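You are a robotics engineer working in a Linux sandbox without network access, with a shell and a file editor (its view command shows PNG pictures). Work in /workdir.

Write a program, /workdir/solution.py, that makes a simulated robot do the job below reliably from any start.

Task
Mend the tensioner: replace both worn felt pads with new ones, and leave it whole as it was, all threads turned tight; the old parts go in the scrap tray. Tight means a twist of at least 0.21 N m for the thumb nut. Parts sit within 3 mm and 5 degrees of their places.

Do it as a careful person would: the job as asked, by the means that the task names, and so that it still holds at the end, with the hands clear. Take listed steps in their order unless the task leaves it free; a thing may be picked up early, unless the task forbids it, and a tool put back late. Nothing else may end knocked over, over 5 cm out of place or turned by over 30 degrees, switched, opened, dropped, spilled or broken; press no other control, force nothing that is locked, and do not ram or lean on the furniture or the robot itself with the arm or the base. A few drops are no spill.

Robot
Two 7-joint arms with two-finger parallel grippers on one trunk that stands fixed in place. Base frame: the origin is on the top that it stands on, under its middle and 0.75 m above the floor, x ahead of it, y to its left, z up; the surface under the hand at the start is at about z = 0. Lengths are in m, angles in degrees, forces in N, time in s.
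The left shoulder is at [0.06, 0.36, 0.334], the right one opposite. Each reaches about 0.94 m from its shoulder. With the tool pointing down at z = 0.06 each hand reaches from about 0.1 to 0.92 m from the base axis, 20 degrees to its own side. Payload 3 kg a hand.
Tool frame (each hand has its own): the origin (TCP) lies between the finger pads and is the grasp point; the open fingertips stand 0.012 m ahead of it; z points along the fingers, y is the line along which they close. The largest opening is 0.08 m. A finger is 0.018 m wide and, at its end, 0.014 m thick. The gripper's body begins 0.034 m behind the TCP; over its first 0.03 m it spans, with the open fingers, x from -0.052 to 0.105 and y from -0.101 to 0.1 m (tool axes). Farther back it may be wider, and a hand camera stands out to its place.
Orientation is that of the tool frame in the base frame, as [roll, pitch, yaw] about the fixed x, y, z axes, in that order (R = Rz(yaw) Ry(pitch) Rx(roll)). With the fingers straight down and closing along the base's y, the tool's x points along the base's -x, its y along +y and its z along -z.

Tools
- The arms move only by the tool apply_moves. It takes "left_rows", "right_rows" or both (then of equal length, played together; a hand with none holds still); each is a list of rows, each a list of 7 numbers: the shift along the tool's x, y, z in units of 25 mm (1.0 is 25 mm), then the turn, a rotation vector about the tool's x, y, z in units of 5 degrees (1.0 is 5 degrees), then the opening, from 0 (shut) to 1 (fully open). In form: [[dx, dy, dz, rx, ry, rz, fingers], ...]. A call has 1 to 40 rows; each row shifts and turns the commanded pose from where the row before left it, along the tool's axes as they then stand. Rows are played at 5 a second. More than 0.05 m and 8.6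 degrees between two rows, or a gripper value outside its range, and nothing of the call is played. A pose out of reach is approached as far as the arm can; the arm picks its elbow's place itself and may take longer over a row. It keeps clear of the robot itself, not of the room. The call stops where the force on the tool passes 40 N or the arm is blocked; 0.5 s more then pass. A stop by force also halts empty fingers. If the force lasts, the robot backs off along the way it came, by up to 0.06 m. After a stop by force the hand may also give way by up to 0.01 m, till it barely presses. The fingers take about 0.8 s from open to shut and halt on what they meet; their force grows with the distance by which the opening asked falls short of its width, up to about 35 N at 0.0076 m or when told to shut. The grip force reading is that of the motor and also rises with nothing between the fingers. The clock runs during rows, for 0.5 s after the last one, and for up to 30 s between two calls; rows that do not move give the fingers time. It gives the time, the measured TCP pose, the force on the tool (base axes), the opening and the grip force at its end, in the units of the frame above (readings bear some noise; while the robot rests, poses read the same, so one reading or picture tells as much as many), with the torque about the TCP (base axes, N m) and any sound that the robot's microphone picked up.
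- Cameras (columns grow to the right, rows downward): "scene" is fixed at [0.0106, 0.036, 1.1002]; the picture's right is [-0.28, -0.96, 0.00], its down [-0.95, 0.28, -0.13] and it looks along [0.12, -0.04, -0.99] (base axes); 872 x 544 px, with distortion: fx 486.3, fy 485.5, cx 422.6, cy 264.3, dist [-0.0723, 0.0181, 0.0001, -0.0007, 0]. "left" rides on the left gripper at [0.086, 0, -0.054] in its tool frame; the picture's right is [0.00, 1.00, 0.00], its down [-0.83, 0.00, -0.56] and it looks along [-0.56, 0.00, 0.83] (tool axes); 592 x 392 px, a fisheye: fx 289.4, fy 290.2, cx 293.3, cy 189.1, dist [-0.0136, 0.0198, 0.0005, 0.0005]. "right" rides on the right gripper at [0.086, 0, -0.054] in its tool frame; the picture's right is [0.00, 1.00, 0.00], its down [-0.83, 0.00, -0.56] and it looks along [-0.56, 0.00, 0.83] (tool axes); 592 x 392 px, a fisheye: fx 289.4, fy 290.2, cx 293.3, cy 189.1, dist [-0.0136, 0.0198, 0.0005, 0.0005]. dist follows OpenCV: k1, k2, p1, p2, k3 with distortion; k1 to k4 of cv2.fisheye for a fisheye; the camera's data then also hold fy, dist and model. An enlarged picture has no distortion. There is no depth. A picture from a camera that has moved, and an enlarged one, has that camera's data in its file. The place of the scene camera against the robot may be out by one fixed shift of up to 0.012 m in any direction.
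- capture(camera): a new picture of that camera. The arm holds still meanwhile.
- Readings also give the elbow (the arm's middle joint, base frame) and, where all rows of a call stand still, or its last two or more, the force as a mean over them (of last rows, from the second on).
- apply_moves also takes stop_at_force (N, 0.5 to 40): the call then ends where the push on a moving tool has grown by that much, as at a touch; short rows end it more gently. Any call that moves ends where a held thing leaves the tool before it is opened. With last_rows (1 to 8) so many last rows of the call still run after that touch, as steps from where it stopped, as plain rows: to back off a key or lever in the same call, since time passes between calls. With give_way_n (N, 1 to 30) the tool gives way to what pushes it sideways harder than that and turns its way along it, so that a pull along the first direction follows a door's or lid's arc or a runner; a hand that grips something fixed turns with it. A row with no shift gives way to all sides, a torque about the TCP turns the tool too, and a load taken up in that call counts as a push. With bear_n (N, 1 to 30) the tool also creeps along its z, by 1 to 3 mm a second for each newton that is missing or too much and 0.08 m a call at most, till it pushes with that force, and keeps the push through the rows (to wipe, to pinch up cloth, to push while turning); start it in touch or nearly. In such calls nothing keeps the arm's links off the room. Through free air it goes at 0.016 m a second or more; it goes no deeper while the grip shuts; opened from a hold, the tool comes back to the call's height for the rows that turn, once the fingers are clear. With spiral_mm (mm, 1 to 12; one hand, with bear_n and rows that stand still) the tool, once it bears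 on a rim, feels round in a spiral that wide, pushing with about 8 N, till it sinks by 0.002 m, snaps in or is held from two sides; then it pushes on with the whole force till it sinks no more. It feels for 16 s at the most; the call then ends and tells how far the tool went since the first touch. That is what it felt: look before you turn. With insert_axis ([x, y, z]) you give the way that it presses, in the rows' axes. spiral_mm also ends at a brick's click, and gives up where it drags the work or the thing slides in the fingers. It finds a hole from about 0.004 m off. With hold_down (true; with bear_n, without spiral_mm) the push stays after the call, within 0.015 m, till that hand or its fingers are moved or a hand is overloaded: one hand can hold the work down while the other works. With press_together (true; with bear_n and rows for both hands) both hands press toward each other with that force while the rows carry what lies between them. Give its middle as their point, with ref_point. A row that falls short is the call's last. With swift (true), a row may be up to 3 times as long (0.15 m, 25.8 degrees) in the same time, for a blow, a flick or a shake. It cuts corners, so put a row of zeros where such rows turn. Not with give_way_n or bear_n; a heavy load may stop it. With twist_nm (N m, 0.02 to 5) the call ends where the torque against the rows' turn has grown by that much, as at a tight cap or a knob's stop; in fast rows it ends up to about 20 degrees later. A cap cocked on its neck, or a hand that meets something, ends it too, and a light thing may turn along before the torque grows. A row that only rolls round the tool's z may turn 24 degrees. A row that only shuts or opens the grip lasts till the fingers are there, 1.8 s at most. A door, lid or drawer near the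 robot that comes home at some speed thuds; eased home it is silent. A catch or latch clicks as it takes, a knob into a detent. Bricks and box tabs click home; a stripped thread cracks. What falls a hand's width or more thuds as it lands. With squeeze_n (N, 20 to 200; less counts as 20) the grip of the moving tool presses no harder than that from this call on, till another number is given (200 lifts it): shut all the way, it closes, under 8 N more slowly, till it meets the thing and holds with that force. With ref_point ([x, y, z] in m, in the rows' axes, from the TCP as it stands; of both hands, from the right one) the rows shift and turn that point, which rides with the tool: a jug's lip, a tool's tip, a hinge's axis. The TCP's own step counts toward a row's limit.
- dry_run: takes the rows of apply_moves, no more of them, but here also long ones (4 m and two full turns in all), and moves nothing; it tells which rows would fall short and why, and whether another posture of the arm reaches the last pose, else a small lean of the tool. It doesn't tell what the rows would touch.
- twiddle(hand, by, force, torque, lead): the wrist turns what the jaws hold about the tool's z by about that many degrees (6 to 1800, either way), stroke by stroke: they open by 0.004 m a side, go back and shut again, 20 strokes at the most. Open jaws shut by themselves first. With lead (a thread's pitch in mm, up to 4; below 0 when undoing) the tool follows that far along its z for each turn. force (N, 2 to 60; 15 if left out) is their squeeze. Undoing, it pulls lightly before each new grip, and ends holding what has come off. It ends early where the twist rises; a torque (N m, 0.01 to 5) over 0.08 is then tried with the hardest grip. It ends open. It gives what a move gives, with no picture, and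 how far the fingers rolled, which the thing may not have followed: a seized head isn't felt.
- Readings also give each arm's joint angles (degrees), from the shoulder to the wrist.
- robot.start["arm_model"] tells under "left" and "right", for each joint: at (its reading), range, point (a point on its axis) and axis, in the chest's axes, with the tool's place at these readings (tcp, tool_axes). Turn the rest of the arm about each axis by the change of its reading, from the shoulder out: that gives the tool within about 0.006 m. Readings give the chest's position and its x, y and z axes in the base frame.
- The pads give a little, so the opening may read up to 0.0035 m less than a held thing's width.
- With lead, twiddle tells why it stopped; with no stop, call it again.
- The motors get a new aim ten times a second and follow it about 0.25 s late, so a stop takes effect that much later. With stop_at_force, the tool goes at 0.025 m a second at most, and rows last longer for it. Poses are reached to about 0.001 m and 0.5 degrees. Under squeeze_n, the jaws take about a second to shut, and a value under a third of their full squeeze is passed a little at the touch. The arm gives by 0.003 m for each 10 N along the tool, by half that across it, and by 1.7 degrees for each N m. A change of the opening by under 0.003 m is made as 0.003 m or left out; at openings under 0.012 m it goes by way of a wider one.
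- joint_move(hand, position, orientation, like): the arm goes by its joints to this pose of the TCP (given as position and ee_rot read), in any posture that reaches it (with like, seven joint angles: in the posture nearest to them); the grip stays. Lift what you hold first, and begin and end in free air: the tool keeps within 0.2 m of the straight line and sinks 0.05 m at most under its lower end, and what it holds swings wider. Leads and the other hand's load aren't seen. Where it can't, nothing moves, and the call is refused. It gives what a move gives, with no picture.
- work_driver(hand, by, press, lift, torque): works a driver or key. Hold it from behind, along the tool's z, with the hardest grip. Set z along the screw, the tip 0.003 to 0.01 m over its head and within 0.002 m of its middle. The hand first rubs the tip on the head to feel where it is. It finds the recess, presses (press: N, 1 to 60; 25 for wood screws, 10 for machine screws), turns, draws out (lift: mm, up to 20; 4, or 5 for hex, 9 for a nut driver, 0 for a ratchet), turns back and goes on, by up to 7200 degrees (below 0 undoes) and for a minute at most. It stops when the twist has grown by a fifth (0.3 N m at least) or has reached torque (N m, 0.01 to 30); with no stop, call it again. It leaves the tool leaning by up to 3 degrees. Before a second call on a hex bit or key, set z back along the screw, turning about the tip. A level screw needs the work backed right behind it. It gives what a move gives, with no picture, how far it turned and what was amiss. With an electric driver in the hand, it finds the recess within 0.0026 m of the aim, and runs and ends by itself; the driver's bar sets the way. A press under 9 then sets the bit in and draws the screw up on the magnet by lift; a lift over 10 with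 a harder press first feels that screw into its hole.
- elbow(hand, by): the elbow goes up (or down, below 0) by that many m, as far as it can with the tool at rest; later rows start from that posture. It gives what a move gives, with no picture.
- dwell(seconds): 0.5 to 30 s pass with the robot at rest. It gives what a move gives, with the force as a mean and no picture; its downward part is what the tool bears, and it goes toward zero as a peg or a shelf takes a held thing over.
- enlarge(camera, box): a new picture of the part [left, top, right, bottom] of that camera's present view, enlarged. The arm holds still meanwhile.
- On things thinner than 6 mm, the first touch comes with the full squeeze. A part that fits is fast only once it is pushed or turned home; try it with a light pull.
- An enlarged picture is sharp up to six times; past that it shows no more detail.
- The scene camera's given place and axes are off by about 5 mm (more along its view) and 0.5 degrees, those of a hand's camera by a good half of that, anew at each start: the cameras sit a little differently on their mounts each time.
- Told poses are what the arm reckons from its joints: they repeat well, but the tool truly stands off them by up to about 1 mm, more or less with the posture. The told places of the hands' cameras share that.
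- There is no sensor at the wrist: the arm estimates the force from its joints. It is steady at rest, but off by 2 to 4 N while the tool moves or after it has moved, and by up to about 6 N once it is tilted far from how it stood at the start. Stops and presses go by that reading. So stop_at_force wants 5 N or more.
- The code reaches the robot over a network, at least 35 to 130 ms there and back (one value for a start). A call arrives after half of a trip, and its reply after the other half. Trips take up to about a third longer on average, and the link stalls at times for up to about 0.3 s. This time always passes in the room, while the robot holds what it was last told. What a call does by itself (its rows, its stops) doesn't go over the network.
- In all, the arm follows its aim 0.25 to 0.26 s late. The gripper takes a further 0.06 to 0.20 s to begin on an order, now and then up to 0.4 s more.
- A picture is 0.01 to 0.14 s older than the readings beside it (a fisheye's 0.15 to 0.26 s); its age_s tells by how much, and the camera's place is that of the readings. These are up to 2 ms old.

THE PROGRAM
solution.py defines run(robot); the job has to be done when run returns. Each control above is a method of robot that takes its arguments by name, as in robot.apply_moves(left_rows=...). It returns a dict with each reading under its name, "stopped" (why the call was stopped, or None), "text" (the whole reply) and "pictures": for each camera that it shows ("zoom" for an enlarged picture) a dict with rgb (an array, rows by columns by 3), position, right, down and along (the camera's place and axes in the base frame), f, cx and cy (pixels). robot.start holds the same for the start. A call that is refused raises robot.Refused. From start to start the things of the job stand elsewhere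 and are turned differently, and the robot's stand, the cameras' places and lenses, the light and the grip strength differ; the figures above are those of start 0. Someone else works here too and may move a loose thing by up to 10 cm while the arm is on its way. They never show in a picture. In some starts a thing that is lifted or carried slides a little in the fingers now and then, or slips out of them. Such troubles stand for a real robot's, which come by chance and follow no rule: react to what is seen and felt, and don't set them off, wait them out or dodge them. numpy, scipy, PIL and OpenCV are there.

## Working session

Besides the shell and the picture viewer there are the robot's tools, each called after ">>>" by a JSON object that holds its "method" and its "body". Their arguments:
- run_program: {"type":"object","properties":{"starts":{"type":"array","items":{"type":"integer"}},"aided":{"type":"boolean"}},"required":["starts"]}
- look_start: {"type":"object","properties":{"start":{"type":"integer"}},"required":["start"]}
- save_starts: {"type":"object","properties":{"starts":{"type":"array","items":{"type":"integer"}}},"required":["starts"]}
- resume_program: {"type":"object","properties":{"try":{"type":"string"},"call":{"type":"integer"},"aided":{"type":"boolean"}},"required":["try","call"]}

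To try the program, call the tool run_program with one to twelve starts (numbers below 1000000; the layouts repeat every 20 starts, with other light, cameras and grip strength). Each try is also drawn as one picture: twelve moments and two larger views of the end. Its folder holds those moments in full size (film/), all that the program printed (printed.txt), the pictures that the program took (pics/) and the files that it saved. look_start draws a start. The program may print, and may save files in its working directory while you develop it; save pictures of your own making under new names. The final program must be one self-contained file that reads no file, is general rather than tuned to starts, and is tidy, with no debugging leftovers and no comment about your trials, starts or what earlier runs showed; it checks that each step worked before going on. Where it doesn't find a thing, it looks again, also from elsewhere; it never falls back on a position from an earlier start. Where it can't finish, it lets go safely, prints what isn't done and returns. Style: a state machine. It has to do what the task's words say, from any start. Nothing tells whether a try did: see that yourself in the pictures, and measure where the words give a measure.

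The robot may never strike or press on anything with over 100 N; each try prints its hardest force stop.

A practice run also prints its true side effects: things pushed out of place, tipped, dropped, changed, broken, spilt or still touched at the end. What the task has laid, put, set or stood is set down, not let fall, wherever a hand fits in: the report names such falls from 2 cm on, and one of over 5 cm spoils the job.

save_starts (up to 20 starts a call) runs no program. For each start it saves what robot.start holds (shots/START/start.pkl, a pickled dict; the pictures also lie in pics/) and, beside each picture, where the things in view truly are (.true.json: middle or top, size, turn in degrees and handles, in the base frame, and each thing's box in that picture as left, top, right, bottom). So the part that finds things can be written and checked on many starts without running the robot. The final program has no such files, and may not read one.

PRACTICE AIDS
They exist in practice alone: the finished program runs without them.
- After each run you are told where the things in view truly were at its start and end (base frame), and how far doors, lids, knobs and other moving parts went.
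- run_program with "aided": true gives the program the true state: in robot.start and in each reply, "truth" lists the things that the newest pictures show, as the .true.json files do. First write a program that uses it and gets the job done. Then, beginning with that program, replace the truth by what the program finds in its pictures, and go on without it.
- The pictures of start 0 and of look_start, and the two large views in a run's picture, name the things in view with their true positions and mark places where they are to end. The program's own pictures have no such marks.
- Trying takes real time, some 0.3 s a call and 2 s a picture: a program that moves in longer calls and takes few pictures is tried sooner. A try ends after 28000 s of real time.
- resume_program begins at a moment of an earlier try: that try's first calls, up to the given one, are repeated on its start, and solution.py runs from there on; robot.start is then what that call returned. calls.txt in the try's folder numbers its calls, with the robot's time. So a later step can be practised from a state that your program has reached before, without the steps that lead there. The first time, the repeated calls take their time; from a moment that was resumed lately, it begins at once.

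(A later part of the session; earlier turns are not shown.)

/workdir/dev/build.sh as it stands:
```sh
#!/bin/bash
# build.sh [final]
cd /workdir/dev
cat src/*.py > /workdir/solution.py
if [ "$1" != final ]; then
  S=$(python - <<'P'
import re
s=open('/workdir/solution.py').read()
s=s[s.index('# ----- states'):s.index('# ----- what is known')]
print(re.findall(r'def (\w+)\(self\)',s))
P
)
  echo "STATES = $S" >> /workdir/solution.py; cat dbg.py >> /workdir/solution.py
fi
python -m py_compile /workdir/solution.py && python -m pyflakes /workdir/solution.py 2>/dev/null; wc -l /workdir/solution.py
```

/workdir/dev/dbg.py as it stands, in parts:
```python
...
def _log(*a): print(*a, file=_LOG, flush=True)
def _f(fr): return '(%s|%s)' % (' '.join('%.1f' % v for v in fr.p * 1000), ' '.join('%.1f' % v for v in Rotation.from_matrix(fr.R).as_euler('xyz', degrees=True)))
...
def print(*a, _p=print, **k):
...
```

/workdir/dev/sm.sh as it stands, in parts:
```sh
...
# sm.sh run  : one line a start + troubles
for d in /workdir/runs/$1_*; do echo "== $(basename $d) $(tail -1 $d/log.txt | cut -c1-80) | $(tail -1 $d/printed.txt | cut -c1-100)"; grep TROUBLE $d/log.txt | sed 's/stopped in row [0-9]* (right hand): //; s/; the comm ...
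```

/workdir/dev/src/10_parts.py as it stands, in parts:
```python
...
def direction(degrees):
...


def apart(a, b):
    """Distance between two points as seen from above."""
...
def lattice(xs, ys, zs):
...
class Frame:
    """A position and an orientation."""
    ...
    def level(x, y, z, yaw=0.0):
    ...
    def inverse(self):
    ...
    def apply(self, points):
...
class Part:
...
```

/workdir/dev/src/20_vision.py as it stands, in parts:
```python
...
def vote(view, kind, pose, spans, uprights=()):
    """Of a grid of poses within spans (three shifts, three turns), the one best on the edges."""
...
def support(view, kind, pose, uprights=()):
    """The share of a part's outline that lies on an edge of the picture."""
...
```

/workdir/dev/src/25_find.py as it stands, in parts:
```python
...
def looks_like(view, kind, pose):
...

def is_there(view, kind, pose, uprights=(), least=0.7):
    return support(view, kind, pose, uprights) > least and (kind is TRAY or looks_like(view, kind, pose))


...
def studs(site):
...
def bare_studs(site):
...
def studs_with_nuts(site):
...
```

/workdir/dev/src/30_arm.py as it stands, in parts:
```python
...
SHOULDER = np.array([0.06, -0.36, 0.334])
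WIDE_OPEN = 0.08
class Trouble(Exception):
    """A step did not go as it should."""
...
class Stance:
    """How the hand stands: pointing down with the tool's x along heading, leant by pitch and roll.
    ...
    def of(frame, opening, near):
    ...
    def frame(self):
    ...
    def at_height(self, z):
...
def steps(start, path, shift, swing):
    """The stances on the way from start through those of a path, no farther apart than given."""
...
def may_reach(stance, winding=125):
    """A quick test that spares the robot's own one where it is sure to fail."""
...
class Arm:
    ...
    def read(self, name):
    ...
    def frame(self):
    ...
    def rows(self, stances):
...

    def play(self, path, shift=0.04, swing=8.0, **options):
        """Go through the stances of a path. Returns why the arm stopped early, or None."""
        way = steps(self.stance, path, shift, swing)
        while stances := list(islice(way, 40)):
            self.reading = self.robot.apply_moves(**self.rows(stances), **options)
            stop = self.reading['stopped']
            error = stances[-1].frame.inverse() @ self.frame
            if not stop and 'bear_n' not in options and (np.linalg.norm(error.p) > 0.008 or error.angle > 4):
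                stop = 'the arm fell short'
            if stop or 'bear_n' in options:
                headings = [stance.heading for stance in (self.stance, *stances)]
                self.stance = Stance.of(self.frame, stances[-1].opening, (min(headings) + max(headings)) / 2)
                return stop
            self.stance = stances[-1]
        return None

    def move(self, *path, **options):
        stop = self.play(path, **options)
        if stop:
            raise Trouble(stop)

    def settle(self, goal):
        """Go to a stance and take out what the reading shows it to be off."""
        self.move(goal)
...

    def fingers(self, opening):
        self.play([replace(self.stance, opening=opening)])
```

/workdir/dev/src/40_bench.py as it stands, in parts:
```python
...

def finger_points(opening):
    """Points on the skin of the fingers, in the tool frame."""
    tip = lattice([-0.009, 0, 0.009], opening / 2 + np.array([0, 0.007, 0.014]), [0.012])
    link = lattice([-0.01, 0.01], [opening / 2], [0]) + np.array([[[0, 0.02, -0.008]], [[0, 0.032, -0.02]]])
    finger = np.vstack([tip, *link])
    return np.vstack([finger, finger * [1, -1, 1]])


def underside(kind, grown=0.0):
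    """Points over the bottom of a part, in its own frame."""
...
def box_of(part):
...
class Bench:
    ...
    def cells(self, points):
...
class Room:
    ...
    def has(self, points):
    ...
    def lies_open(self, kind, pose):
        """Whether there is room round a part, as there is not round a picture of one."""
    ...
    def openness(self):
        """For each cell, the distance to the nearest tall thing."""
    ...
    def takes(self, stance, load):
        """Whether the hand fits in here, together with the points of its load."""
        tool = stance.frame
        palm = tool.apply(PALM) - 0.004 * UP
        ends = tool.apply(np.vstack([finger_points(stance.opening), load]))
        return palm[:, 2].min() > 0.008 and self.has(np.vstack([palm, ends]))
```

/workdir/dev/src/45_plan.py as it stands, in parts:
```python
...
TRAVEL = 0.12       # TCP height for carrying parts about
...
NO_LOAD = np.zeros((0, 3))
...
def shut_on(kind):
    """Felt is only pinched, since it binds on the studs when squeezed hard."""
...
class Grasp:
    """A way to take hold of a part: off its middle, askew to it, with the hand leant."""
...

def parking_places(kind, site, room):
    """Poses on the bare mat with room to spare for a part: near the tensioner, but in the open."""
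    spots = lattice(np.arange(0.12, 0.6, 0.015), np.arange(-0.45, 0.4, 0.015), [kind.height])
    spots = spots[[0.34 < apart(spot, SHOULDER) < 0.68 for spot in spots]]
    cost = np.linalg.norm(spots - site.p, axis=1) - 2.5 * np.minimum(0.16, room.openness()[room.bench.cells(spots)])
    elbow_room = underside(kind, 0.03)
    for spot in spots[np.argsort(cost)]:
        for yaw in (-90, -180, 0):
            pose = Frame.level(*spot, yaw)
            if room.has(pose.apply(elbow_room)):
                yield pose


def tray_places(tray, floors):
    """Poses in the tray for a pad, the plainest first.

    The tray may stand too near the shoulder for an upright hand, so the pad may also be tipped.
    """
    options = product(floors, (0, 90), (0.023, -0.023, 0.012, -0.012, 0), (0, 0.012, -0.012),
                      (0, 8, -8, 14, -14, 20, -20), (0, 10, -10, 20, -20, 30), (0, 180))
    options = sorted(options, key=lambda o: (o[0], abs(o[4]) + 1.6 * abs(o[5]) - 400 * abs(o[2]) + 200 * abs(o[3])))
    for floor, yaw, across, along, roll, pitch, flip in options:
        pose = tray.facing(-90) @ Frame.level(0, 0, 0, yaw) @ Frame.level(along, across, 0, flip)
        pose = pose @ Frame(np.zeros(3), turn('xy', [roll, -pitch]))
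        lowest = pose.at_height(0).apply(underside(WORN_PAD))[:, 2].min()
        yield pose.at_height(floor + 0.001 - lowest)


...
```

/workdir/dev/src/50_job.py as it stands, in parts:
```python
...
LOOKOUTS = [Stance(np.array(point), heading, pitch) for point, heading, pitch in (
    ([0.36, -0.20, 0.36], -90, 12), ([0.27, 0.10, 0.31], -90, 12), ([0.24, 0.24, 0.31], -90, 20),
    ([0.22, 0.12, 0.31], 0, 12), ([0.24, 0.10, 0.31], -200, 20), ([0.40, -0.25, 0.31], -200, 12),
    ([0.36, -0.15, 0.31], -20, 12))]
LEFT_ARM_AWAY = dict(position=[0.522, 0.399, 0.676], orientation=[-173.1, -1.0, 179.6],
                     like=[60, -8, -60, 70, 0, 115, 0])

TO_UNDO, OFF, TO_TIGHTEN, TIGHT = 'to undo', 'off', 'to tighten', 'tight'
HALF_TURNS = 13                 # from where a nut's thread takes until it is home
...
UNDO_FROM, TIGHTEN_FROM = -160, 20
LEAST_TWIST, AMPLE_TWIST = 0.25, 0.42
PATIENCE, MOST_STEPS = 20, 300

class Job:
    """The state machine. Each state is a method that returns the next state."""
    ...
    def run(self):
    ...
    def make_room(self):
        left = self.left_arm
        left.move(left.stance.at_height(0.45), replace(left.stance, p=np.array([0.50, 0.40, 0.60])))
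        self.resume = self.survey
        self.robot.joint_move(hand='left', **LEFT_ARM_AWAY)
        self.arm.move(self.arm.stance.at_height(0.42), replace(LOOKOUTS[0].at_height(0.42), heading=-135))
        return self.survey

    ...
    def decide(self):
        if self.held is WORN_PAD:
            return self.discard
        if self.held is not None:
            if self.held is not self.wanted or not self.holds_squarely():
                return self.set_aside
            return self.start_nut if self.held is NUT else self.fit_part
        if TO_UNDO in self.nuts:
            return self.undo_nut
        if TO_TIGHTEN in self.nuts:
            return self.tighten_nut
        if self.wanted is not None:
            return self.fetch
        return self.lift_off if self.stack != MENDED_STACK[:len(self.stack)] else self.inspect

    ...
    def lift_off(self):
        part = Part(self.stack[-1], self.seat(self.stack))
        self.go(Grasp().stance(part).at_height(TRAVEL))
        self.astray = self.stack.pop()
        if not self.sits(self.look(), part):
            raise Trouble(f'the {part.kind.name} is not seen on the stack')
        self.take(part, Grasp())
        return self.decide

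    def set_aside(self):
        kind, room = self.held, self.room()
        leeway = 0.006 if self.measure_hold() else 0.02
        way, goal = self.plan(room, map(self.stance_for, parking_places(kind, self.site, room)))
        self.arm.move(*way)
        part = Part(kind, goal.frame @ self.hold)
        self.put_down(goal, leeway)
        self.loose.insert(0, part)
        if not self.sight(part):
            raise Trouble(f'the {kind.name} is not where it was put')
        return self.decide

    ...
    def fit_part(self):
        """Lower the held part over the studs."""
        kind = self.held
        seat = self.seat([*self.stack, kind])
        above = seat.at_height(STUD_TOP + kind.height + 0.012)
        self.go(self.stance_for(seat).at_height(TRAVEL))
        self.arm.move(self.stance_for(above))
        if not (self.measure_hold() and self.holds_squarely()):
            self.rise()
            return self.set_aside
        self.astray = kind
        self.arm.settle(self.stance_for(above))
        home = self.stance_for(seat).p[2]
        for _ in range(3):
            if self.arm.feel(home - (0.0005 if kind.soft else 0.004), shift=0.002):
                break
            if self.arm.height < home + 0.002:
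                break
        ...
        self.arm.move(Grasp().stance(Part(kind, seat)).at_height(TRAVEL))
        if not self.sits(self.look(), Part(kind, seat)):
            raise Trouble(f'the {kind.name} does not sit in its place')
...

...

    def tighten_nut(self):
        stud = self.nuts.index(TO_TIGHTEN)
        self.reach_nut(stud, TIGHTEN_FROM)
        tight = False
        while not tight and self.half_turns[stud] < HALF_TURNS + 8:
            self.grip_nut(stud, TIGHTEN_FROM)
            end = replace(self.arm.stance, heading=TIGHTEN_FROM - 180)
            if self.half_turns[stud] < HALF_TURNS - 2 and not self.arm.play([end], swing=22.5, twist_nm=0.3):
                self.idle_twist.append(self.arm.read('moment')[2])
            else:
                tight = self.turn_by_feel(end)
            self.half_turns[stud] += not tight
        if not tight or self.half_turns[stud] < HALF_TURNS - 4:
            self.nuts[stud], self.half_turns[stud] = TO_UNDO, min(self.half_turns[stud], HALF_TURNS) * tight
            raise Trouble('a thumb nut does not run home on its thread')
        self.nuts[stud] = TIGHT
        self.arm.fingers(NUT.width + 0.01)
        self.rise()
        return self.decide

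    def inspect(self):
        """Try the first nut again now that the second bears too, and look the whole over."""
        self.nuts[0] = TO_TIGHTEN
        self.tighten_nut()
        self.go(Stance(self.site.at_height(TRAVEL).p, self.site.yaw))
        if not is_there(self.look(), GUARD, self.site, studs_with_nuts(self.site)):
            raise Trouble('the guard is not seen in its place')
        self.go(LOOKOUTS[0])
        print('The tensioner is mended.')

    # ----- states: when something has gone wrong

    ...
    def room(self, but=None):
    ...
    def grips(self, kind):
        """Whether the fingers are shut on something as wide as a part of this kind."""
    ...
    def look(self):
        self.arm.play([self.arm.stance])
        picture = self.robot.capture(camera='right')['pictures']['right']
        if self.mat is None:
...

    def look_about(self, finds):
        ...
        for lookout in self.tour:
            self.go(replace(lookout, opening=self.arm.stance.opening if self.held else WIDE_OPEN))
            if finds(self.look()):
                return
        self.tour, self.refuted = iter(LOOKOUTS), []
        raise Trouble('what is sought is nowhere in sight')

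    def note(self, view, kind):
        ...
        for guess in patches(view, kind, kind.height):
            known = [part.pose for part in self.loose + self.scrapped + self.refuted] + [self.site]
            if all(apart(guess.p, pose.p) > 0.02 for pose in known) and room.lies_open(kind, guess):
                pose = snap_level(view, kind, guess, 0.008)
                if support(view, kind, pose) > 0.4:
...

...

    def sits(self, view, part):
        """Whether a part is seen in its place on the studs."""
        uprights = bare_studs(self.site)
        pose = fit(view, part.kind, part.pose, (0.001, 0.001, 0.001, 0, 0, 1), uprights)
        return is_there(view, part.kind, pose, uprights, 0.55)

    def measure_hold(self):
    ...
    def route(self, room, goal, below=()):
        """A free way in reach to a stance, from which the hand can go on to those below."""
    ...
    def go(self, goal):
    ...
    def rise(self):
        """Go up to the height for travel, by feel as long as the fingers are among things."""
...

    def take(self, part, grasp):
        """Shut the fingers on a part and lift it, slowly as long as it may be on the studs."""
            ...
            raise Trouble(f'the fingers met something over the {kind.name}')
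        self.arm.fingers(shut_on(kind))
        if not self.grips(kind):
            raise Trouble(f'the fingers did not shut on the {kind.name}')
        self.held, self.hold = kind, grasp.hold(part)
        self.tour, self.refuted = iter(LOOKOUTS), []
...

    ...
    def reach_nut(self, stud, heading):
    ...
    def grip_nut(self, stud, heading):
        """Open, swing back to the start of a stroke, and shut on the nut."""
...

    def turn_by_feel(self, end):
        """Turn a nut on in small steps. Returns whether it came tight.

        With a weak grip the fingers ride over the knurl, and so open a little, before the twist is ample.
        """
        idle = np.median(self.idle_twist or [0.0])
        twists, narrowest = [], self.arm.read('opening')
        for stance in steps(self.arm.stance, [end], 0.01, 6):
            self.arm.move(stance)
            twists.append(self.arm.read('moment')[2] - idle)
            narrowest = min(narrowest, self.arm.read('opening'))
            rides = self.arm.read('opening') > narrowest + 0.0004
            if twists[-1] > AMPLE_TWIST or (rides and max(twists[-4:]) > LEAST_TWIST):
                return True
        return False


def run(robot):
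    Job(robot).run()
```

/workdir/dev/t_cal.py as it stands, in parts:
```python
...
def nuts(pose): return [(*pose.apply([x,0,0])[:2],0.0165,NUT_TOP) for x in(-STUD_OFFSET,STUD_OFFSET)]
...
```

```bash
cd /workdir/dev/src && python - <<'P'
import re
def sub(f,a,b,n=1):
    s=open(f).read(); assert s.count(a)>=1,(f,a); assert n!=1 or s.count(a)==1,(f,a,s.count(a)); open(f,'w').write(s.replace(a,b))
# ---- arm: resume after a false alarm
s=open('30_arm.py').read()
a=s.index('    def play(self'); b=s.index('    def move(self')
s=s[:a]+'''    def play(self, path, shift=0.04, swing=8.0, **options):
        """Go through the stances of a path. Returns why the arm stopped early, or None."""
        ahead, alarms = list(steps(self.stance, path, shift, swing)), 0
        while ahead:
            stances, ahead, opening = ahead[:40], ahead[40:], self.read('opening')
            self.reading = self.robot.apply_moves(**self.rows(stances), **options)
            stop = self.reading['stopped']
            error = stances[-1].frame.inverse() @ self.frame
            if not stop and 'bear_n' not in options:
                if np.linalg.norm(error.p) < 0.008 and error.angle < 4:
                    self.stance = stances[-1]
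                    continue
                stop = 'the arm fell short'
            misses = [stance.frame.inverse() @ self.frame for stance in stances]
            row = int(np.argmin([np.linalg.norm(miss.p) + miss.angle / 300 for miss in misses]))
            self.stance = Stance.of(self.frame, stances[row].opening, stances[row].heading)
            still_holds = self.read('finger_force') > 2 and abs(self.read('opening') - opening) < 0.002
            if not (stop and 'left the tool' in stop and still_holds and alarms < 3):
                return stop
            ahead, alarms = list(steps(self.stance, stances[row:] + ahead, shift, swing)), alarms + 1
        return None

'''+s[b:]
s=s.replace('''    def fingers(self, opening):
        self.play([replace(self.stance, opening=opening)])
''','''    def fingers(self, opening):
        self.play([replace(self.stance, opening=opening)])

    def rest(self):
        self.play([self.stance])
''')
open('30_arm.py','w').write(s)
# ---- bench
s=open('40_bench.py').read()
a=s.index('PALM = '); b=s.index('def finger_points')
s=s[:a]+'''PALM = np.vstack([lattice(np.linspace(-0.027, 0.027, 5), np.linspace(-0.102, 0.102, 19), [-0.035]),
                  lattice([-0.034, 0.034], np.linspace(-0.104, 0.104, 9), [-0.06, -0.1]),
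                  lattice(np.linspace(0.07, 0.108, 4), np.linspace(-0.03, 0.03, 5), [-0.04]),
                  lattice([0.05, 0.12], [-0.03, 0, 0.03], [-0.075]),
                  lattice([-0.065, 0, 0.065], [-0.065, 0, 0.065], [-0.12, -0.17, -0.22, -0.28])])


'''+s[b:]
s=s.replace("ends = tool.apply(np.vstack([finger_points(stance.opening), load]))","ends = tool.apply(np.vstack([finger_points(stance.opening), load])) + 0.003 * UP")
open('40_bench.py','w').write(s)
# ---- plan
s=open('45_plan.py').read()
a=s.index('def parking_places'); b=s.index('def tray_places')
s=s[:a]+'''def parking_places(kind, site, room, others):
    """Poses on the bare mat from which a part is easily taken again.

    The best lie near the tensioner, but in the open and away from the other loose parts.
    """
    spots = lattice(np.arange(0.12, 0.6, 0.015), np.arange(-0.45, 0.4, 0.015), [kind.height])
    spots = spots[[0.34 < apart(spot, SHOULDER) < 0.68 for spot in spots]]
    cost = np.linalg.norm(spots - site.p, axis=1) - 2.5 * np.minimum(0.17, room.openness()[room.bench.cells(spots)])
    for part in others:
        wish = 0.16 if part.kind is NEW_PAD else 0.08
        cost += 2 * np.maximum(0, wish - np.linalg.norm(spots - part.pose.p, axis=1))
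    elbow_room = underside(kind, 0.03)
    for spot, yaw in product(spots[np.argsort(cost)], (-90, -180, 0)):
        pose = Frame.level(*spot, yaw)
        again = Grasp().stance(Part(kind, pose))
        if room.has(pose.apply(elbow_room)) and may_reach(again) and all(
                room.takes(replace(again, p=again.p + 0.012 * direction(way)), NO_LOAD) for way in (0, 90, 180, 270)):
            yield pose


'''+s[b:]
open('45_plan.py','w').write(s)
# ---- find
sub('25_find.py','''def is_there(view, kind, pose, uprights=(), least=0.7):
    return support(view, kind, pose, uprights) > least and (kind is TRAY or looks_like(view, kind, pose))''','''def is_there(view, kind, pose, uprights=(), least=0.7):
    return support(view, kind, pose, uprights) > least and (kind is TRAY or looks_like(view, kind, pose))''')
# ---- job
J='50_job.py'
sub(J,"""LEFT_ARM_AWAY = dict(position=[0.522, 0.399, 0.676], orientation=[-173.1, -1.0, 179.6],
                     like=[60, -8, -60, 70, 0, 115, 0])""","""LEFT_ARM_AWAY = dict(position=[0.367, 0.419, 0.832], orientation=[-173.0, 8.9, -179.1],
                     like=[60, -8, -60, 35, 0, 140, 0])""")
sub(J,"LEAST_TWIST, AMPLE_TWIST = 0.25, 0.42\nPATIENCE, MOST_STEPS = 20, 300","LEAST_TWIST, AMPLE_TWIST = 0.27, 0.45\nPATIENCE, MOST_STEPS = 20, 200")
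sub(J,"replace(left.stance, p=np.array([0.50, 0.40, 0.60])))","replace(left.stance, p=np.array([0.46, 0.40, 0.68])))")
sub(J,"parking_places(kind, self.site, room)))","parking_places(kind, self.site, room, self.loose)))")
s=open(J).read()
a=s.index('    def tighten_nut'); b=s.index('    # ----- states: when')
s=s[:a]+'''    def tighten_nut(self):
        stud = self.nuts.index(TO_TIGHTEN)
        self.reach_nut(stud, TIGHTEN_FROM)
        twist = 0.0
        for _ in range(HALF_TURNS + 10):
            self.grip_nut(stud, TIGHTEN_FROM)
            end = replace(self.arm.stance, heading=TIGHTEN_FROM - 180)
            if self.half_turns[stud] < HALF_TURNS - 2 and not self.arm.play([end], swing=22.5, twist_nm=0.3):
                self.idle_twist.append(self.arm.read('moment')[2])
            else:
                twist = self.turn_by_feel(end)
            if twist >= LEAST_TWIST:
                break
            self.half_turns[stud] += self.arm.stance.heading < end.heading + 90
        if twist < LEAST_TWIST or self.half_turns[stud] < HALF_TURNS - 4:
            self.nuts[stud], self.half_turns[stud] = TO_UNDO, min(self.half_turns[stud], HALF_TURNS)
            raise Trouble('a thumb nut does not come home tight on its thread')
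        print(f'A thumb nut is tight, at {twist:.2f} N m.')
        self.nuts[stud] = TIGHT
        self.rise()
        return self.decide

    def inspect(self):
        self.go(Stance(self.site.at_height(TRAVEL).p, self.site.yaw))
        if not self.sits(self.look(), Part(GUARD, self.site), studs_with_nuts(self.site)):
            raise Trouble('the guard is not seen in its place')
        self.go(LOOKOUTS[0])
        print('The tensioner is mended.')

'''+s[b:]
a=s.index('    def turn_by_feel'); b=s.index('def run(robot)')
s=s[:a]+'''    def turn_by_feel(self, end):
        """Turn a nut on in small steps. Returns the twist at which it came to bear, or 0.

        With a weak grip the fingers ride over the knurl, and so open a little, before the twist is ample.
        The reading has an offset, so the twist is taken as its fall when the fingers open.
        """
        idle = np.median(self.idle_twist or [0.0])
        twists, narrowest = [], self.arm.read('opening')
        for stance in steps(self.arm.stance, [end], 0.01, 6):
            self.arm.move(stance)
            twists.append(self.arm.read('moment')[2])
            narrowest = min(narrowest, self.arm.read('opening'))
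            rides, peak = self.arm.read('opening') > narrowest + 0.0004, max(twists[-4:])
            if peak - idle > (LEAST_TWIST if rides else AMPLE_TWIST):
                self.arm.fingers(NUT.width + 0.01)
                return peak - self.arm.read('moment')[2]
        return 0.0


'''+s[b:]
open(J,'w').write(s)
sub(J,'''    def sits(self, view, part):
        """Whether a part is seen in its place on the studs."""
        uprights = bare_studs(self.site)
        pose = fit(view, part.kind, part.pose, (0.001, 0.001, 0.001, 0, 0, 1), uprights)
        return is_there(view, part.kind, pose, uprights, 0.55)
''','''    def sits(self, view, part, uprights):
        """Whether a part is seen in its place on the studs."""
        pose = vote(view, part.kind, part.pose, (0.0015, 0.0015, 0, 0, 0, 1.5), uprights)
        pose = fit(view, part.kind, pose, (0.001, 0.001, 0.001, 0, 0, 1), uprights)
        return support(view, part.kind, pose, uprights) > 0.55
''')
sub(J,"if not self.sits(self.look(), part):","if not self.sits(self.look(), part, bare_studs(self.site)):")
sub(J,"if not self.sits(self.look(), Part(kind, seat)):","if not self.sits(self.look(), Part(kind, seat), bare_studs(self.site)):")
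sub(J,"        self.arm.play([self.arm.stance])\n        picture","        self.arm.rest()\n        picture")
sub(J,'''            self.go(replace(lookout, opening=self.arm.stance.opening if self.held else WIDE_OPEN))
            if finds(self.look()):
                return
''','''            way = self.route(self.room(), replace(lookout, opening=self.arm.stance.opening if self.held else WIDE_OPEN))
            if way:
                self.arm.move(*way)
                if finds(self.look()):
                    return
''')
sub(J,'''            known = [part.pose for part in self.loose + self.scrapped + self.refuted] + [self.site]
            if all(apart(guess.p, pose.p) > 0.02 for pose in known) and room.lies_open(kind, guess):
''','''            known = any(apart(guess.p, part.pose.p) < 0.02 for part in self.loose + self.scrapped + self.refuted)
            if not known and apart(guess.p, self.site.p) > 0.035 and room.lies_open(kind, guess):
''')
sub(J,'''        self.arm.fingers(shut_on(kind))
        if not self.grips(kind):
            raise Trouble(f'the fingers did not shut on the {kind.name}')
''','''        if not self.shut(kind):
            raise Trouble(f'the fingers did not shut on the {kind.name}')
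''')
sub(J,'''    def take(self, part, grasp):''','''    def shut(self, kind):
        """Shut the fingers on a part. Returns whether they hold it.

        On felt they start from close by, and again if they have overshot.
        """
        if not kind.soft:
            self.arm.fingers(shut_on(kind))
            return self.grips(kind)
        for _ in range(4):
            self.arm.fingers(kind.width + 0.003)
            self.arm.fingers(shut_on(kind))
            self.arm.rest()
            if 2 < self.arm.read('finger_force') < 12:
                break
        return self.grips(kind)

    def take(self, part, grasp):''')
sub(J,'''        if self.held is not None:
            self.arm.fingers(shut_on(self.held))
        if not self.grips(self.held):''','''        self.arm.rest()
        if not self.grips(self.held):''')
P
cd /workdir; cat > dev/pads.py <<'P'

# ---- test: fetch and park both new pads only
def _decide(self):
    self.n_done = getattr(self, 'n_done', [])
    if self.held is not None:
        self.n_done.append(1); return self.set_aside
    parked = getattr(self, 'parked', [])
    if len(parked) < len(self.n_done):
        parked.append(self.loose.pop(0)); self.taken.append(box_of(parked[-1])); self.scrap.append(self.tray.inverse() @ parked[-1].pose); self.parked = parked
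    if len(parked) == 2:
        print('both parked'); return None
    return self.fetch
Job.decide = _decide
Job.wanted = NEW_PAD
PATIENCE = 6
_take = Job.take
def take(self, part, grasp):
    _log('GRASP', _f(part.pose), grasp); _take(self, part, grasp)
Job.take = take
P
dev/build.sh; cat dev/pads.py >> solution.py
```

```text
1477 /workdir/solution.py
```

>>> {"method": "run_program", "body": {"starts": [0,106,114,117,112,115,111,102,110,119], "aided": true}}

```text
start 0: the program ran to its end; ended at 148 s after 188 calls; force stops 0; side effects: none; picture: runs/019_start0/film.png
truly, at the start (base frame, m): felt pad middle [0.059, 0.227, 0.005], turned -160.0 degrees; felt pad middle [0.285, 0.264, 0.005], turned -146.0 degrees; pressure plate middle [0.287, 0.08, 0.052], turned -90.0 degrees; wire guard middle [0.287, 0.08, 0.06], turned -90.0 degrees; thumb nut middle [0.287, 0.112, 0.072], turned -90.0 degrees; thumb nut middle [0.287, 0.048, 0.072], turned -90.0 degrees; worn felt pad middle [0.287, 0.08, 0.033], turned -90.0 degrees; worn felt pad middle [0.287, 0.08, 0.043], turned -90.0 degrees; scrap tray top [0.307, -0.21, 0.004], turned -90.0 degrees; leaflet middle [0.542, 0.116, 0.133], turned -90.0 degrees; stock carton middle [0.647, -0.44, 0.05], turned -87.0 degrees
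truly, at the end (base frame, m): felt pad middle [0.059, 0.227, 0.005], turned -160.0 degrees; felt pad middle [0.196, -0.031, 0.005], turned -90.0 degrees; pressure plate middle [0.287, 0.08, 0.052], turned -90.0 degrees; wire guard middle [0.287, 0.08, 0.06], turned -90.0 degrees; thumb nut middle [0.287, 0.112, 0.072], turned -90.0 degrees; thumb nut middle [0.287, 0.048, 0.072], turned -90.0 degrees; worn felt pad middle [0.287, 0.08, 0.033], turned -90.0 degrees; worn felt pad middle [0.287, 0.08, 0.043], turned -90.0 degrees; leaflet middle [0.542, 0.116, 0.133], turned -90.0 degrees
Not finished. On the studs: worn pad, worn pad, pressure plate, wire guard; thumb nuts: to undo and to undo; worn pads in the tray: 1 of 2.

start 106: the program ran to its end; ended at 153 s after 187 calls; force stops 0; side effects: none; picture: runs/019_start106/film.png
truly, at the start (base frame, m): felt pad middle [0.383, 0.369, 0.005], turned -66.0 degrees; felt pad middle [0.163, 0.22, 0.005], turned 10.0 degrees; pressure plate middle [0.287, 0.18, 0.052], turned -90.0 degrees; wire guard middle [0.287, 0.18, 0.06], turned -90.0 degrees; thumb nut middle [0.287, 0.212, 0.072], turned -90.0 degrees; thumb nut middle [0.287, 0.148, 0.072], turned -90.0 degrees; worn felt pad middle [0.287, 0.18, 0.033], turned -90.0 degrees; worn felt pad middle [0.287, 0.18, 0.043], turned -90.0 degrees; scrap tray top [0.307, -0.11, 0.004], turned -90.0 degrees; leaflet middle [0.56, 0.287, 0.133], turned -91.0 degrees; stock carton middle [0.647, -0.34, 0.05], turned -87.0 degrees
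truly, at the end (base frame, m): felt pad middle [0.383, 0.369, 0.005], turned -66.0 degrees; felt pad middle [0.164, 0.136, 0.005], turned 0.0 degrees; pressure plate middle [0.287, 0.18, 0.052], turned -90.0 degrees; wire guard middle [0.287, 0.18, 0.06], turned -90.0 degrees; thumb nut middle [0.287, 0.212, 0.072], turned -90.0 degrees; thumb nut middle [0.287, 0.148, 0.072], turned -90.0 degrees; worn felt pad middle [0.287, 0.18, 0.033], turned -90.0 degrees; worn felt pad middle [0.287, 0.18, 0.043], turned -90.0 degrees; scrap tray top [0.307, -0.11, 0.004], turned -90.0 degrees; scrap tray middle [0.307, -0.11, 0.014], turned -90.0 degrees; stock carton middle [0.647, -0.34, 0.05], turned -87.0 degrees
Not finished. On the studs: worn pad, worn pad, pressure plate, wire guard; thumb nuts: to undo and to undo; worn pads in the tray: 1 of 2.

start 114: the program ran to its end; ended at 92 s after 76 calls; force stops 0; side effects: none; picture: runs/019_start114/film.png
truly, at the start (base frame, m): felt pad middle [0.193, 0.261, 0.005], turned 90.0 degrees; felt pad middle [0.392, 0.299, 0.005], turned 153.0 degrees; pressure plate middle [0.287, 0.08, 0.052], turned -90.0 degrees; wire guard middle [0.287, 0.08, 0.06], turned -90.0 degrees; thumb nut middle [0.287, 0.112, 0.072], turned -90.0 degrees; thumb nut middle [0.287, 0.048, 0.072], turned -90.0 degrees; worn felt pad middle [0.287, 0.08, 0.033], turned -90.0 degrees; worn felt pad middle [0.287, 0.08, 0.043], turned -90.0 degrees; scrap tray top [0.307, -0.21, 0.004], turned -90.0 degrees; leaflet middle [0.616, 0.079, 0.133], turned -93.0 degrees; scrap tray middle [0.307, -0.21, 0.014], turned -90.0 degrees
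truly, at the end (base frame, m): felt pad middle [0.195, -0.031, 0.005], turned 90.0 degrees; felt pad middle [0.165, 0.134, 0.005], turned 0.0 degrees; pressure plate middle [0.287, 0.08, 0.052], turned -90.0 degrees; wire guard middle [0.287, 0.08, 0.06], turned -90.0 degrees; thumb nut middle [0.287, 0.112, 0.072], turned -90.0 degrees; thumb nut middle [0.287, 0.048, 0.072], turned -90.0 degrees; worn felt pad middle [0.287, 0.08, 0.033], turned -90.0 degrees; worn felt pad middle [0.287, 0.08, 0.043], turned -90.0 degrees; scrap tray top [0.307, -0.21, 0.004], turned -90.0 degrees; scrap tray middle [0.307, -0.21, 0.014], turned -90.0 degrees; leaflet middle [0.616, 0.079, 0.133], turned -93.0 degrees
both parked

start 117: the program ran to its end; ended at 128 s after 108 calls; force stops 0; side effects: none; picture: runs/019_start117/film.png
truly, at the start (base frame, m): felt pad middle [0.17, 0.25, 0.005], turned 20.0 degrees; felt pad middle [0.3, 0.326, 0.005], turned -28.0 degrees; pressure plate middle [0.287, 0.08, 0.052], turned -90.0 degrees; wire guard middle [0.287, 0.08, 0.06], turned -90.0 degrees; thumb nut middle [0.287, 0.112, 0.072], turned -90.0 degrees; thumb nut middle [0.287, 0.048, 0.072], turned -90.0 degrees; worn felt pad middle [0.287, 0.08, 0.033], turned -90.0 degrees; worn felt pad middle [0.287, 0.08, 0.043], turned -90.0 degrees; scrap tray top [0.307, -0.21, 0.004], turned -90.0 degrees; leaflet middle [0.556, 0.031, 0.133], turned -81.0 degrees; scrap tray middle [0.307, -0.21, 0.014], turned -90.0 degrees
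truly, at the end (base frame, m): felt pad middle [0.285, 0.256, 0.005], turned 180.0 degrees; felt pad middle [0.166, 0.134, 0.005], turned 180.0 degrees; pressure plate middle [0.287, 0.08, 0.052], turned -90.0 degrees; wire guard middle [0.287, 0.08, 0.06], turned -90.0 degrees; thumb nut middle [0.287, 0.112, 0.072], turned -90.0 degrees; thumb nut middle [0.287, 0.048, 0.072], turned -90.0 degrees; worn felt pad middle [0.287, 0.08, 0.033], turned -90.0 degrees; worn felt pad middle [0.287, 0.08, 0.043], turned -90.0 degrees; scrap tray top [0.307, -0.21, 0.004], turned -90.0 degrees; leaflet middle [0.556, 0.031, 0.133], turned -81.0 degrees
both parked

start 112: the program ran to its end; ended at 88 s after 126 calls; force stops 0; side effects: none; picture: runs/019_start112/film.png
truly, at the start (base frame, m): felt pad middle [0.22, 0.254, 0.005], turned -135.0 degrees; felt pad middle [0.134, 0.112, 0.005], turned 145.0 degrees; pressure plate middle [0.287, 0.08, 0.052], turned -90.0 degrees; wire guard middle [0.287, 0.08, 0.06], turned -90.0 degrees; thumb nut middle [0.287, 0.112, 0.072], turned -90.0 degrees; thumb nut middle [0.287, 0.048, 0.072], turned -90.0 degrees; worn felt pad middle [0.287, 0.08, 0.033], turned -90.0 degrees; worn felt pad middle [0.287, 0.08, 0.043], turned -90.0 degrees; scrap tray top [0.307, -0.21, 0.004], turned -90.0 degrees; leaflet middle [0.579, 0.1, 0.133], turned -87.0 degrees; scrap tray middle [0.307, -0.21, 0.014], turned -90.0 degrees
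truly, at the end (base frame, m): felt pad middle [0.194, -0.045, 0.005], turned -90.0 degrees; felt pad middle [0.3, 0.254, 0.005], turned 0.0 degrees; pressure plate middle [0.287, 0.08, 0.052], turned -90.0 degrees; wire guard middle [0.287, 0.08, 0.06], turned -90.0 degrees; thumb nut middle [0.287, 0.112, 0.072], turned -90.0 degrees; thumb nut middle [0.287, 0.048, 0.072], turned -90.0 degrees; worn felt pad middle [0.287, 0.08, 0.033], turned -90.0 degrees; worn felt pad middle [0.287, 0.08, 0.043], turned -90.0 degrees; leaflet middle [0.579, 0.1, 0.133], turned -87.0 degrees
both parked

start 115: the program ran to its end; ended at 91 s after 69 calls; force stops 0; side effects: none; picture: runs/019_start115/film.png
truly, at the start (base frame, m): felt pad middle [0.263, 0.26, 0.005], turned 122.0 degrees; felt pad middle [0.18, 0.035, 0.005], turned -72.0 degrees; pressure plate middle [0.287, 0.08, 0.052], turned -90.0 degrees; wire guard middle [0.287, 0.08, 0.06], turned -90.0 degrees; thumb nut middle [0.287, 0.112, 0.072], turned -90.0 degrees; thumb nut middle [0.287, 0.048, 0.072], turned -90.0 degrees; worn felt pad middle [0.287, 0.08, 0.033], turned -90.0 degrees; worn felt pad middle [0.287, 0.08, 0.043], turned -90.0 degrees; scrap tray top [0.307, -0.21, 0.004], turned -90.0 degrees; leaflet middle [0.541, 0.138, 0.133], turned -85.0 degrees; stock carton middle [0.647, -0.44, 0.05], turned -87.0 degrees
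truly, at the end (base frame, m): felt pad middle [0.166, 0.134, 0.005], turned 0.0 degrees; felt pad middle [0.271, 0.255, 0.005], turned 179.0 degrees; pressure plate middle [0.287, 0.08, 0.052], turned -90.0 degrees; wire guard middle [0.287, 0.08, 0.06], turned -90.0 degrees; thumb nut middle [0.287, 0.112, 0.072], turned -90.0 degrees; thumb nut middle [0.287, 0.048, 0.072], turned -90.0 degrees; worn felt pad middle [0.287, 0.08, 0.033], turned -90.0 degrees; worn felt pad middle [0.287, 0.08, 0.043], turned -90.0 degrees; scrap tray top [0.307, -0.21, 0.004], turned -90.0 degrees; leaflet middle [0.541, 0.138, 0.133], turned -85.0 degrees
both parked

start 111: the program ran to its end; ended at 80 s after 69 calls; force stops 0; side effects: none; picture: runs/019_start111/film.png
truly, at the start (base frame, m): felt pad middle [0.164, 0.147, 0.005], turned -100.0 degrees; felt pad middle [0.337, 0.305, 0.005], turned -125.0 degrees; pressure plate middle [0.287, 0.08, 0.052], turned -90.0 degrees; wire guard middle [0.287, 0.08, 0.06], turned -90.0 degrees; thumb nut middle [0.287, 0.112, 0.072], turned -90.0 degrees; thumb nut middle [0.287, 0.048, 0.072], turned -90.0 degrees; worn felt pad middle [0.287, 0.08, 0.033], turned -90.0 degrees; worn felt pad middle [0.287, 0.08, 0.043], turned -90.0 degrees; scrap tray top [0.307, -0.21, 0.004], turned -90.0 degrees; leaflet middle [0.585, 0.17, 0.133], turned -77.0 degrees; stock carton middle [0.647, -0.44, 0.05], turned -87.0 degrees
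truly, at the end (base frame, m): felt pad middle [0.196, -0.031, 0.005], turned -88.0 degrees; felt pad middle [0.167, 0.135, 0.005], turned -180.0 degrees; pressure plate middle [0.287, 0.08, 0.052], turned -90.0 degrees; wire guard middle [0.287, 0.08, 0.06], turned -90.0 degrees; thumb nut middle [0.287, 0.112, 0.072], turned -90.0 degrees; thumb nut middle [0.287, 0.048, 0.072], turned -90.0 degrees; worn felt pad middle [0.287, 0.08, 0.033], turned -90.0 degrees; worn felt pad middle [0.287, 0.08, 0.043], turned -90.0 degrees; scrap tray top [0.307, -0.21, 0.004], turned -90.0 degrees; scrap tray middle [0.307, -0.21, 0.014], turned -90.0 degrees; leaflet middle [0.585, 0.17, 0.133], turned -77.0 degrees
both parked

start 102: the program ran to its end; ended at 91 s after 77 calls; force stops 0; side effects: none; picture: runs/019_start102/film.png
truly, at the start (base frame, m): felt pad middle [0.188, 0.248, 0.005], turned -31.0 degrees; felt pad middle [0.382, 0.24, 0.005], turned 130.0 degrees; wire guard middle [0.287, 0.08, 0.06], turned -90.0 degrees; thumb nut middle [0.287, 0.112, 0.072], turned -90.0 degrees; thumb nut middle [0.287, 0.048, 0.072], turned -90.0 degrees; worn felt pad middle [0.287, 0.08, 0.033], turned -90.0 degrees; worn felt pad middle [0.287, 0.08, 0.043], turned -90.0 degrees; scrap tray top [0.307, -0.21, 0.004], turned -90.0 degrees; leaflet middle [0.54, 0.002, 0.133], turned -88.0 degrees; stock carton middle [0.647, -0.44, 0.05], turned -87.0 degrees; scrap tray middle [0.307, -0.21, 0.014], turned -90.0 degrees
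truly, at the end (base frame, m): felt pad middle [0.285, 0.27, 0.005], turned -90.0 degrees; felt pad middle [0.165, 0.134, 0.005], turned 0.0 degrees; wire guard middle [0.287, 0.08, 0.06], turned -90.0 degrees; thumb nut middle [0.287, 0.112, 0.072], turned -90.0 degrees; thumb nut middle [0.287, 0.048, 0.072], turned -90.0 degrees; worn felt pad middle [0.287, 0.08, 0.033], turned -90.0 degrees; worn felt pad middle [0.287, 0.08, 0.043], turned -90.0 degrees; scrap tray top [0.307, -0.21, 0.004], turned -90.0 degrees; leaflet middle [0.54, 0.002, 0.133], turned -88.0 degrees
both parked

start 110: the program ran to its end; ended at 86 s after 71 calls; force stops 0; side effects: none; picture: runs/019_start110/film.png
truly, at the start (base frame, m): felt pad middle [0.225, 0.305, 0.005], turned 159.0 degrees; felt pad middle [0.353, 0.158, 0.005], turned 137.0 degrees; pressure plate middle [0.287, -0.02, 0.052], turned -90.0 degrees; wire guard middle [0.287, -0.02, 0.06], turned -90.0 degrees; thumb nut middle [0.287, 0.012, 0.072], turned -90.0 degrees; thumb nut middle [0.287, -0.052, 0.072], turned -90.0 degrees; worn felt pad middle [0.287, -0.02, 0.033], turned -90.0 degrees; worn felt pad middle [0.287, -0.02, 0.043], turned -90.0 degrees; scrap tray top [0.307, -0.31, 0.004], turned -90.0 degrees; leaflet middle [0.572, -0.073, 0.133], turned -92.0 degrees; scrap tray middle [0.307, -0.31, 0.014], turned -90.0 degrees
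truly, at the end (base frame, m): felt pad middle [0.225, 0.194, 0.005], turned 0.0 degrees; felt pad middle [0.195, 0.09, 0.005], turned 90.0 degrees; pressure plate middle [0.287, -0.02, 0.052], turned -90.0 degrees; wire guard middle [0.287, -0.02, 0.06], turned -90.0 degrees; thumb nut middle [0.287, 0.012, 0.072], turned -90.0 degrees; thumb nut middle [0.287, -0.052, 0.072], turned -90.0 degrees; worn felt pad middle [0.287, -0.02, 0.033], turned -90.0 degrees; worn felt pad middle [0.287, -0.02, 0.043], turned -90.0 degrees; scrap tray top [0.307, -0.31, 0.004], turned -90.0 degrees; leaflet middle [0.572, -0.073, 0.133], turned -92.0 degrees
both parked

start 119: the program ran to its end; ended at 84 s after 69 calls; force stops 0; side effects: none; picture: runs/019_start119/film.png
truly, at the start (base frame, m): felt pad middle [0.19, 0.191, 0.005], turned 98.0 degrees; felt pad middle [0.157, -0.023, 0.005], turned 141.0 degrees; pressure plate middle [0.287, -0.02, 0.052], turned -90.0 degrees; wire guard middle [0.287, -0.02, 0.06], turned -90.0 degrees; thumb nut middle [0.287, 0.012, 0.072], turned -90.0 degrees; thumb nut middle [0.287, -0.052, 0.072], turned -90.0 degrees; worn felt pad middle [0.287, -0.02, 0.033], turned -90.0 degrees; worn felt pad middle [0.287, -0.02, 0.043], turned -90.0 degrees; scrap tray top [0.307, -0.31, 0.004], turned -90.0 degrees; leaflet middle [0.561, 0.059, 0.133], turned -81.0 degrees; stock carton middle [0.647, -0.54, 0.05], turned -87.0 degrees; scrap tray middle [0.307, -0.31, 0.014], turned -90.0 degrees
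truly, at the end (base frame, m): felt pad middle [0.3, 0.164, 0.005], turned -180.0 degrees; felt pad middle [0.391, -0.179, 0.005], turned 0.0 degrees; pressure plate middle [0.287, -0.02, 0.052], turned -90.0 degrees; wire guard middle [0.287, -0.02, 0.06], turned -90.0 degrees; thumb nut middle [0.287, 0.012, 0.072], turned -90.0 degrees; thumb nut middle [0.287, -0.052, 0.072], turned -90.0 degrees; worn felt pad middle [0.287, -0.02, 0.033], turned -90.0 degrees; worn felt pad middle [0.287, -0.02, 0.043], turned -90.0 degrees; scrap tray top [0.307, -0.31, 0.004], turned -90.0 degrees; leaflet middle [0.561, 0.059, 0.133], turned -81.0 degrees
both parked
```

```bash
cd /workdir && for d in runs/019_*; do echo "$(basename $d) $(tail -1 $d/log.txt) $(grep -c TROUBLE $d/log.txt) $(grep GRASP $d/log.txt | sed 's/GRASP (//; s/ 10.0|[^ ]* [^ ]*//; s/Grasp//' | tr '\n' ' ')"; done; for s in 0 106 112; do echo == $s; grep -h "^   dry\|TROUBLE" runs/019_start$s/log.txt | sed 's/(row [0-9]*: //; s/; no clear.*//; s/short by.*//' | awk '{$2=""; print}' | cut -c1-80 | uniq -c | head -14; done
```

```text
019_start0 END t148 calls 188 dry 76 7 284.7 264.9 -145.9) (along=0, skew=0, pitch=0, flip=0) 
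019_start102 END t91 calls 77 dry 5 0 381.5 240.3 -50.0) (along=-0.012, skew=-30, pitch=0, flip=0) 213.3 306.3 -29.8) (along=0, skew=0, pitch=0, flip=0) 
019_start106 END t153 calls 187 dry 79 7 163.5 219.5 -169.5) (along=-0.035, skew=0, pitch=0, flip=0) 
019_start110 END t86 calls 71 dry 4 0 353.0 158.4 -42.9) (along=0, skew=0, pitch=0, flip=0) 224.8 306.2 -21.1) (along=0, skew=0, pitch=0, flip=0) 
019_start111 END t80 calls 69 dry 4 0 162.8 146.2 -99.7) (along=-0.012, skew=15, pitch=0, flip=0) 335.9 305.3 -125.2) (along=0, skew=0, pitch=0, flip=0) 
019_start112 END t88 calls 126 dry 60 0 220.1 253.7 -135.8) (along=-0.012, skew=-15, pitch=0, flip=0) 134.1 111.5 -35.1) (along=0, skew=0, pitch=0, flip=0) 
019_start114 END t91 calls 76 dry 4 0 192.5 262.4 -90.5) (along=0, skew=15, pitch=-10, flip=0) 391.7 299.9 -27.1) (along=0, skew=0, pitch=0, flip=0) 
019_start115 END t91 calls 69 dry 4 0 262.4 260.3 -58.3) (along=0, skew=0, pitch=0, flip=0) 179.9 35.2 -72.1) (along=0, skew=45, pitch=0, flip=0) 
019_start117 END t128 calls 108 dry 15 2 170.8 251.1 -160.0) (along=0, skew=-30, pitch=-10, flip=180) 300.8 326.7 -27.6) (along=0, skew=0, pitch=0, flip=0) 194.7 -31.9 -90.0) (along=0, skew=0, pitch=0, flip=0) 
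019_start119 END t84 calls 69 dry 4 0 157.9 -23.4 -38.8) (along=0, skew=0, pitch=0, flip=0) 191.2 190.5 -81.9) (along=0, skew=0, pitch=0, flip=0) 
== 0
      1 TROUBLE  46 there is no room for the hand
      1 TROUBLE  58 there is no room for the hand
      1 TROUBLE  82 what is sought is nowhere in sight
      1 TROUBLE  94 there is no room for the hand
      1 TROUBLE  118 there is no room for the hand
      1 dry  the arm would meet the other arm;
      1 dry  joint 2 at its end (1 is at the shoulder);
      2 dry  the arm is stretched;
      1 dry  the arm would meet the other arm;
      3 dry  the arm is stretched;
      1 dry  the arm would meet the other arm;
      3 dry  the arm is stretched;
      1 dry  the arm would meet the other arm;
      3 dry  the arm is stretched;
== 106
      2 dry  the arm would meet the other arm;
      2 dry  the arm is stretched;
      2 dry  the arm would meet the other arm;
      2 dry  the arm is stretched;
      2 dry  the arm would meet the other arm;
      1 dry  the arm is stretched;
      3 dry  the arm would meet the other arm;
      2 dry  the arm is stretched;
      2 dry  the arm would meet the other arm;
      1 dry  the arm is stretched;
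      3 dry  the arm would meet the other arm;
      1 dry  the arm is stretched;
      1 dry  the arm would meet the other arm;
      1 TROUBLE  69 there is no room for the hand
== 112
      2 dry  the arm would meet the robot's body;
      2 dry  the arm would meet the other arm;
      2 dry  the arm would meet the robot's body;
      2 dry  the arm would meet the other arm;
      2 dry  the arm would meet the robot's body;
      2 dry  the arm would meet the other arm;
      2 dry  the arm would meet the robot's body;
      2 dry  the arm would meet the other arm;
      2 dry  the arm would meet the robot's body;
      2 dry  the arm would meet the other arm;
      2 dry  the arm would meet the robot's body;
      2 dry  the arm would meet the other arm;
      2 dry  the arm would meet the robot's body;
      2 dry  the arm would meet the other arm;
```

```bash
cd /workdir && rm -f /tmp/m.png; grep TROUBLE runs/019_start117/log.txt; grep "^   dry" runs/019_start106/log.txt | head -12 | cut -c1-100; grep "^   dry" runs/019_start0/log.txt | head -8 | cut -c1-100;  n=$(grep capture runs/019_start0/calls.txt | sed -n 2p | cut -d' ' -f1); python dev/ov.py /tmp/m.png 2 620 runs/019_start0 map $n:raw
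```

```text
TROUBLE fetch 42 stopped in row 1 (right hand): the held thing left the tool; the commanded pose is now the measured one
TROUBLE set_aside 51 stopped in row 7 (right hand): the held thing left the tool; the commanded pose is now the measured one
   dry 46 (row 6: the arm would meet the other arm; short by 0.042 m and 23.0 degrees; no clear post
   dry 47 (row 9: the arm would meet the other arm; short by 0.044 m and 6.0 degrees; no clear postu
   dry 48 (row 9: the arm is stretched; short by 0.03 m and 16.0 degrees; no clear posture reaches t
   dry 49 (row 10: the arm is stretched; short by 0.028 m and 9.0 degrees; no clear posture reaches 
   dry 50 (row 5: the arm would meet the other arm; short by 0.013 m and 7.0 degrees; no clear postu
   dry 51 (row 9: the arm would meet the other arm; short by 0.029 m and 3.0 degrees; no clear postu
   dry 52 (row 8: the arm is stretched; short by 0.015 m and 7.0 degrees; no clear posture reaches t
   dry 53 (row 9: the arm is stretched; short by 0.044 m and 13.0 degrees; no clear posture reaches 
   dry 54 (row 5: the arm would meet the other arm; short by 0.028 m and 16.0 degrees; no clear post
   dry 55 (row 8: the arm would meet the other arm; short by 0.012 m and 2.0 degrees; no clear postu
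   dry 56 (row 8: the arm is stretched; short by 0.015 m and 8.0 degrees; no clear posture reaches t
   dry 57 (row 9: the arm would meet the other arm; short by 0.006 m and 2.0 degrees; no clear postu
   dry 123 (row 3: the arm would meet the other arm; short by 0.046 m and 19.0 degrees; no clear pos
   dry 124 (row 11: joint 2 at its end (1 is at the shoulder); short by 0.007 m and 0.0 degrees; no 
   dry 125 (row 13: the arm is stretched; short by 0.007 m and 0.0 degrees; no clear posture reaches
   dry 126 (row 16: the arm is stretched; short by 0.007 m and 0.0 degrees; no clear posture reaches
   dry 127 (row 3: the arm would meet the other arm; short by 0.031 m and 13.0 degrees; no clear pos
   dry 128 (row 11: the arm is stretched; short by 0.058 m and 0.0 degrees; no clear posture reaches
   dry 129 (row 13: the arm is stretched; short by 0.058 m and 0.0 degrees; no clear posture reaches
   dry 130 (row 15: the arm is stretched; short by 0.058 m and 0.0 degrees; no clear posture reaches
```

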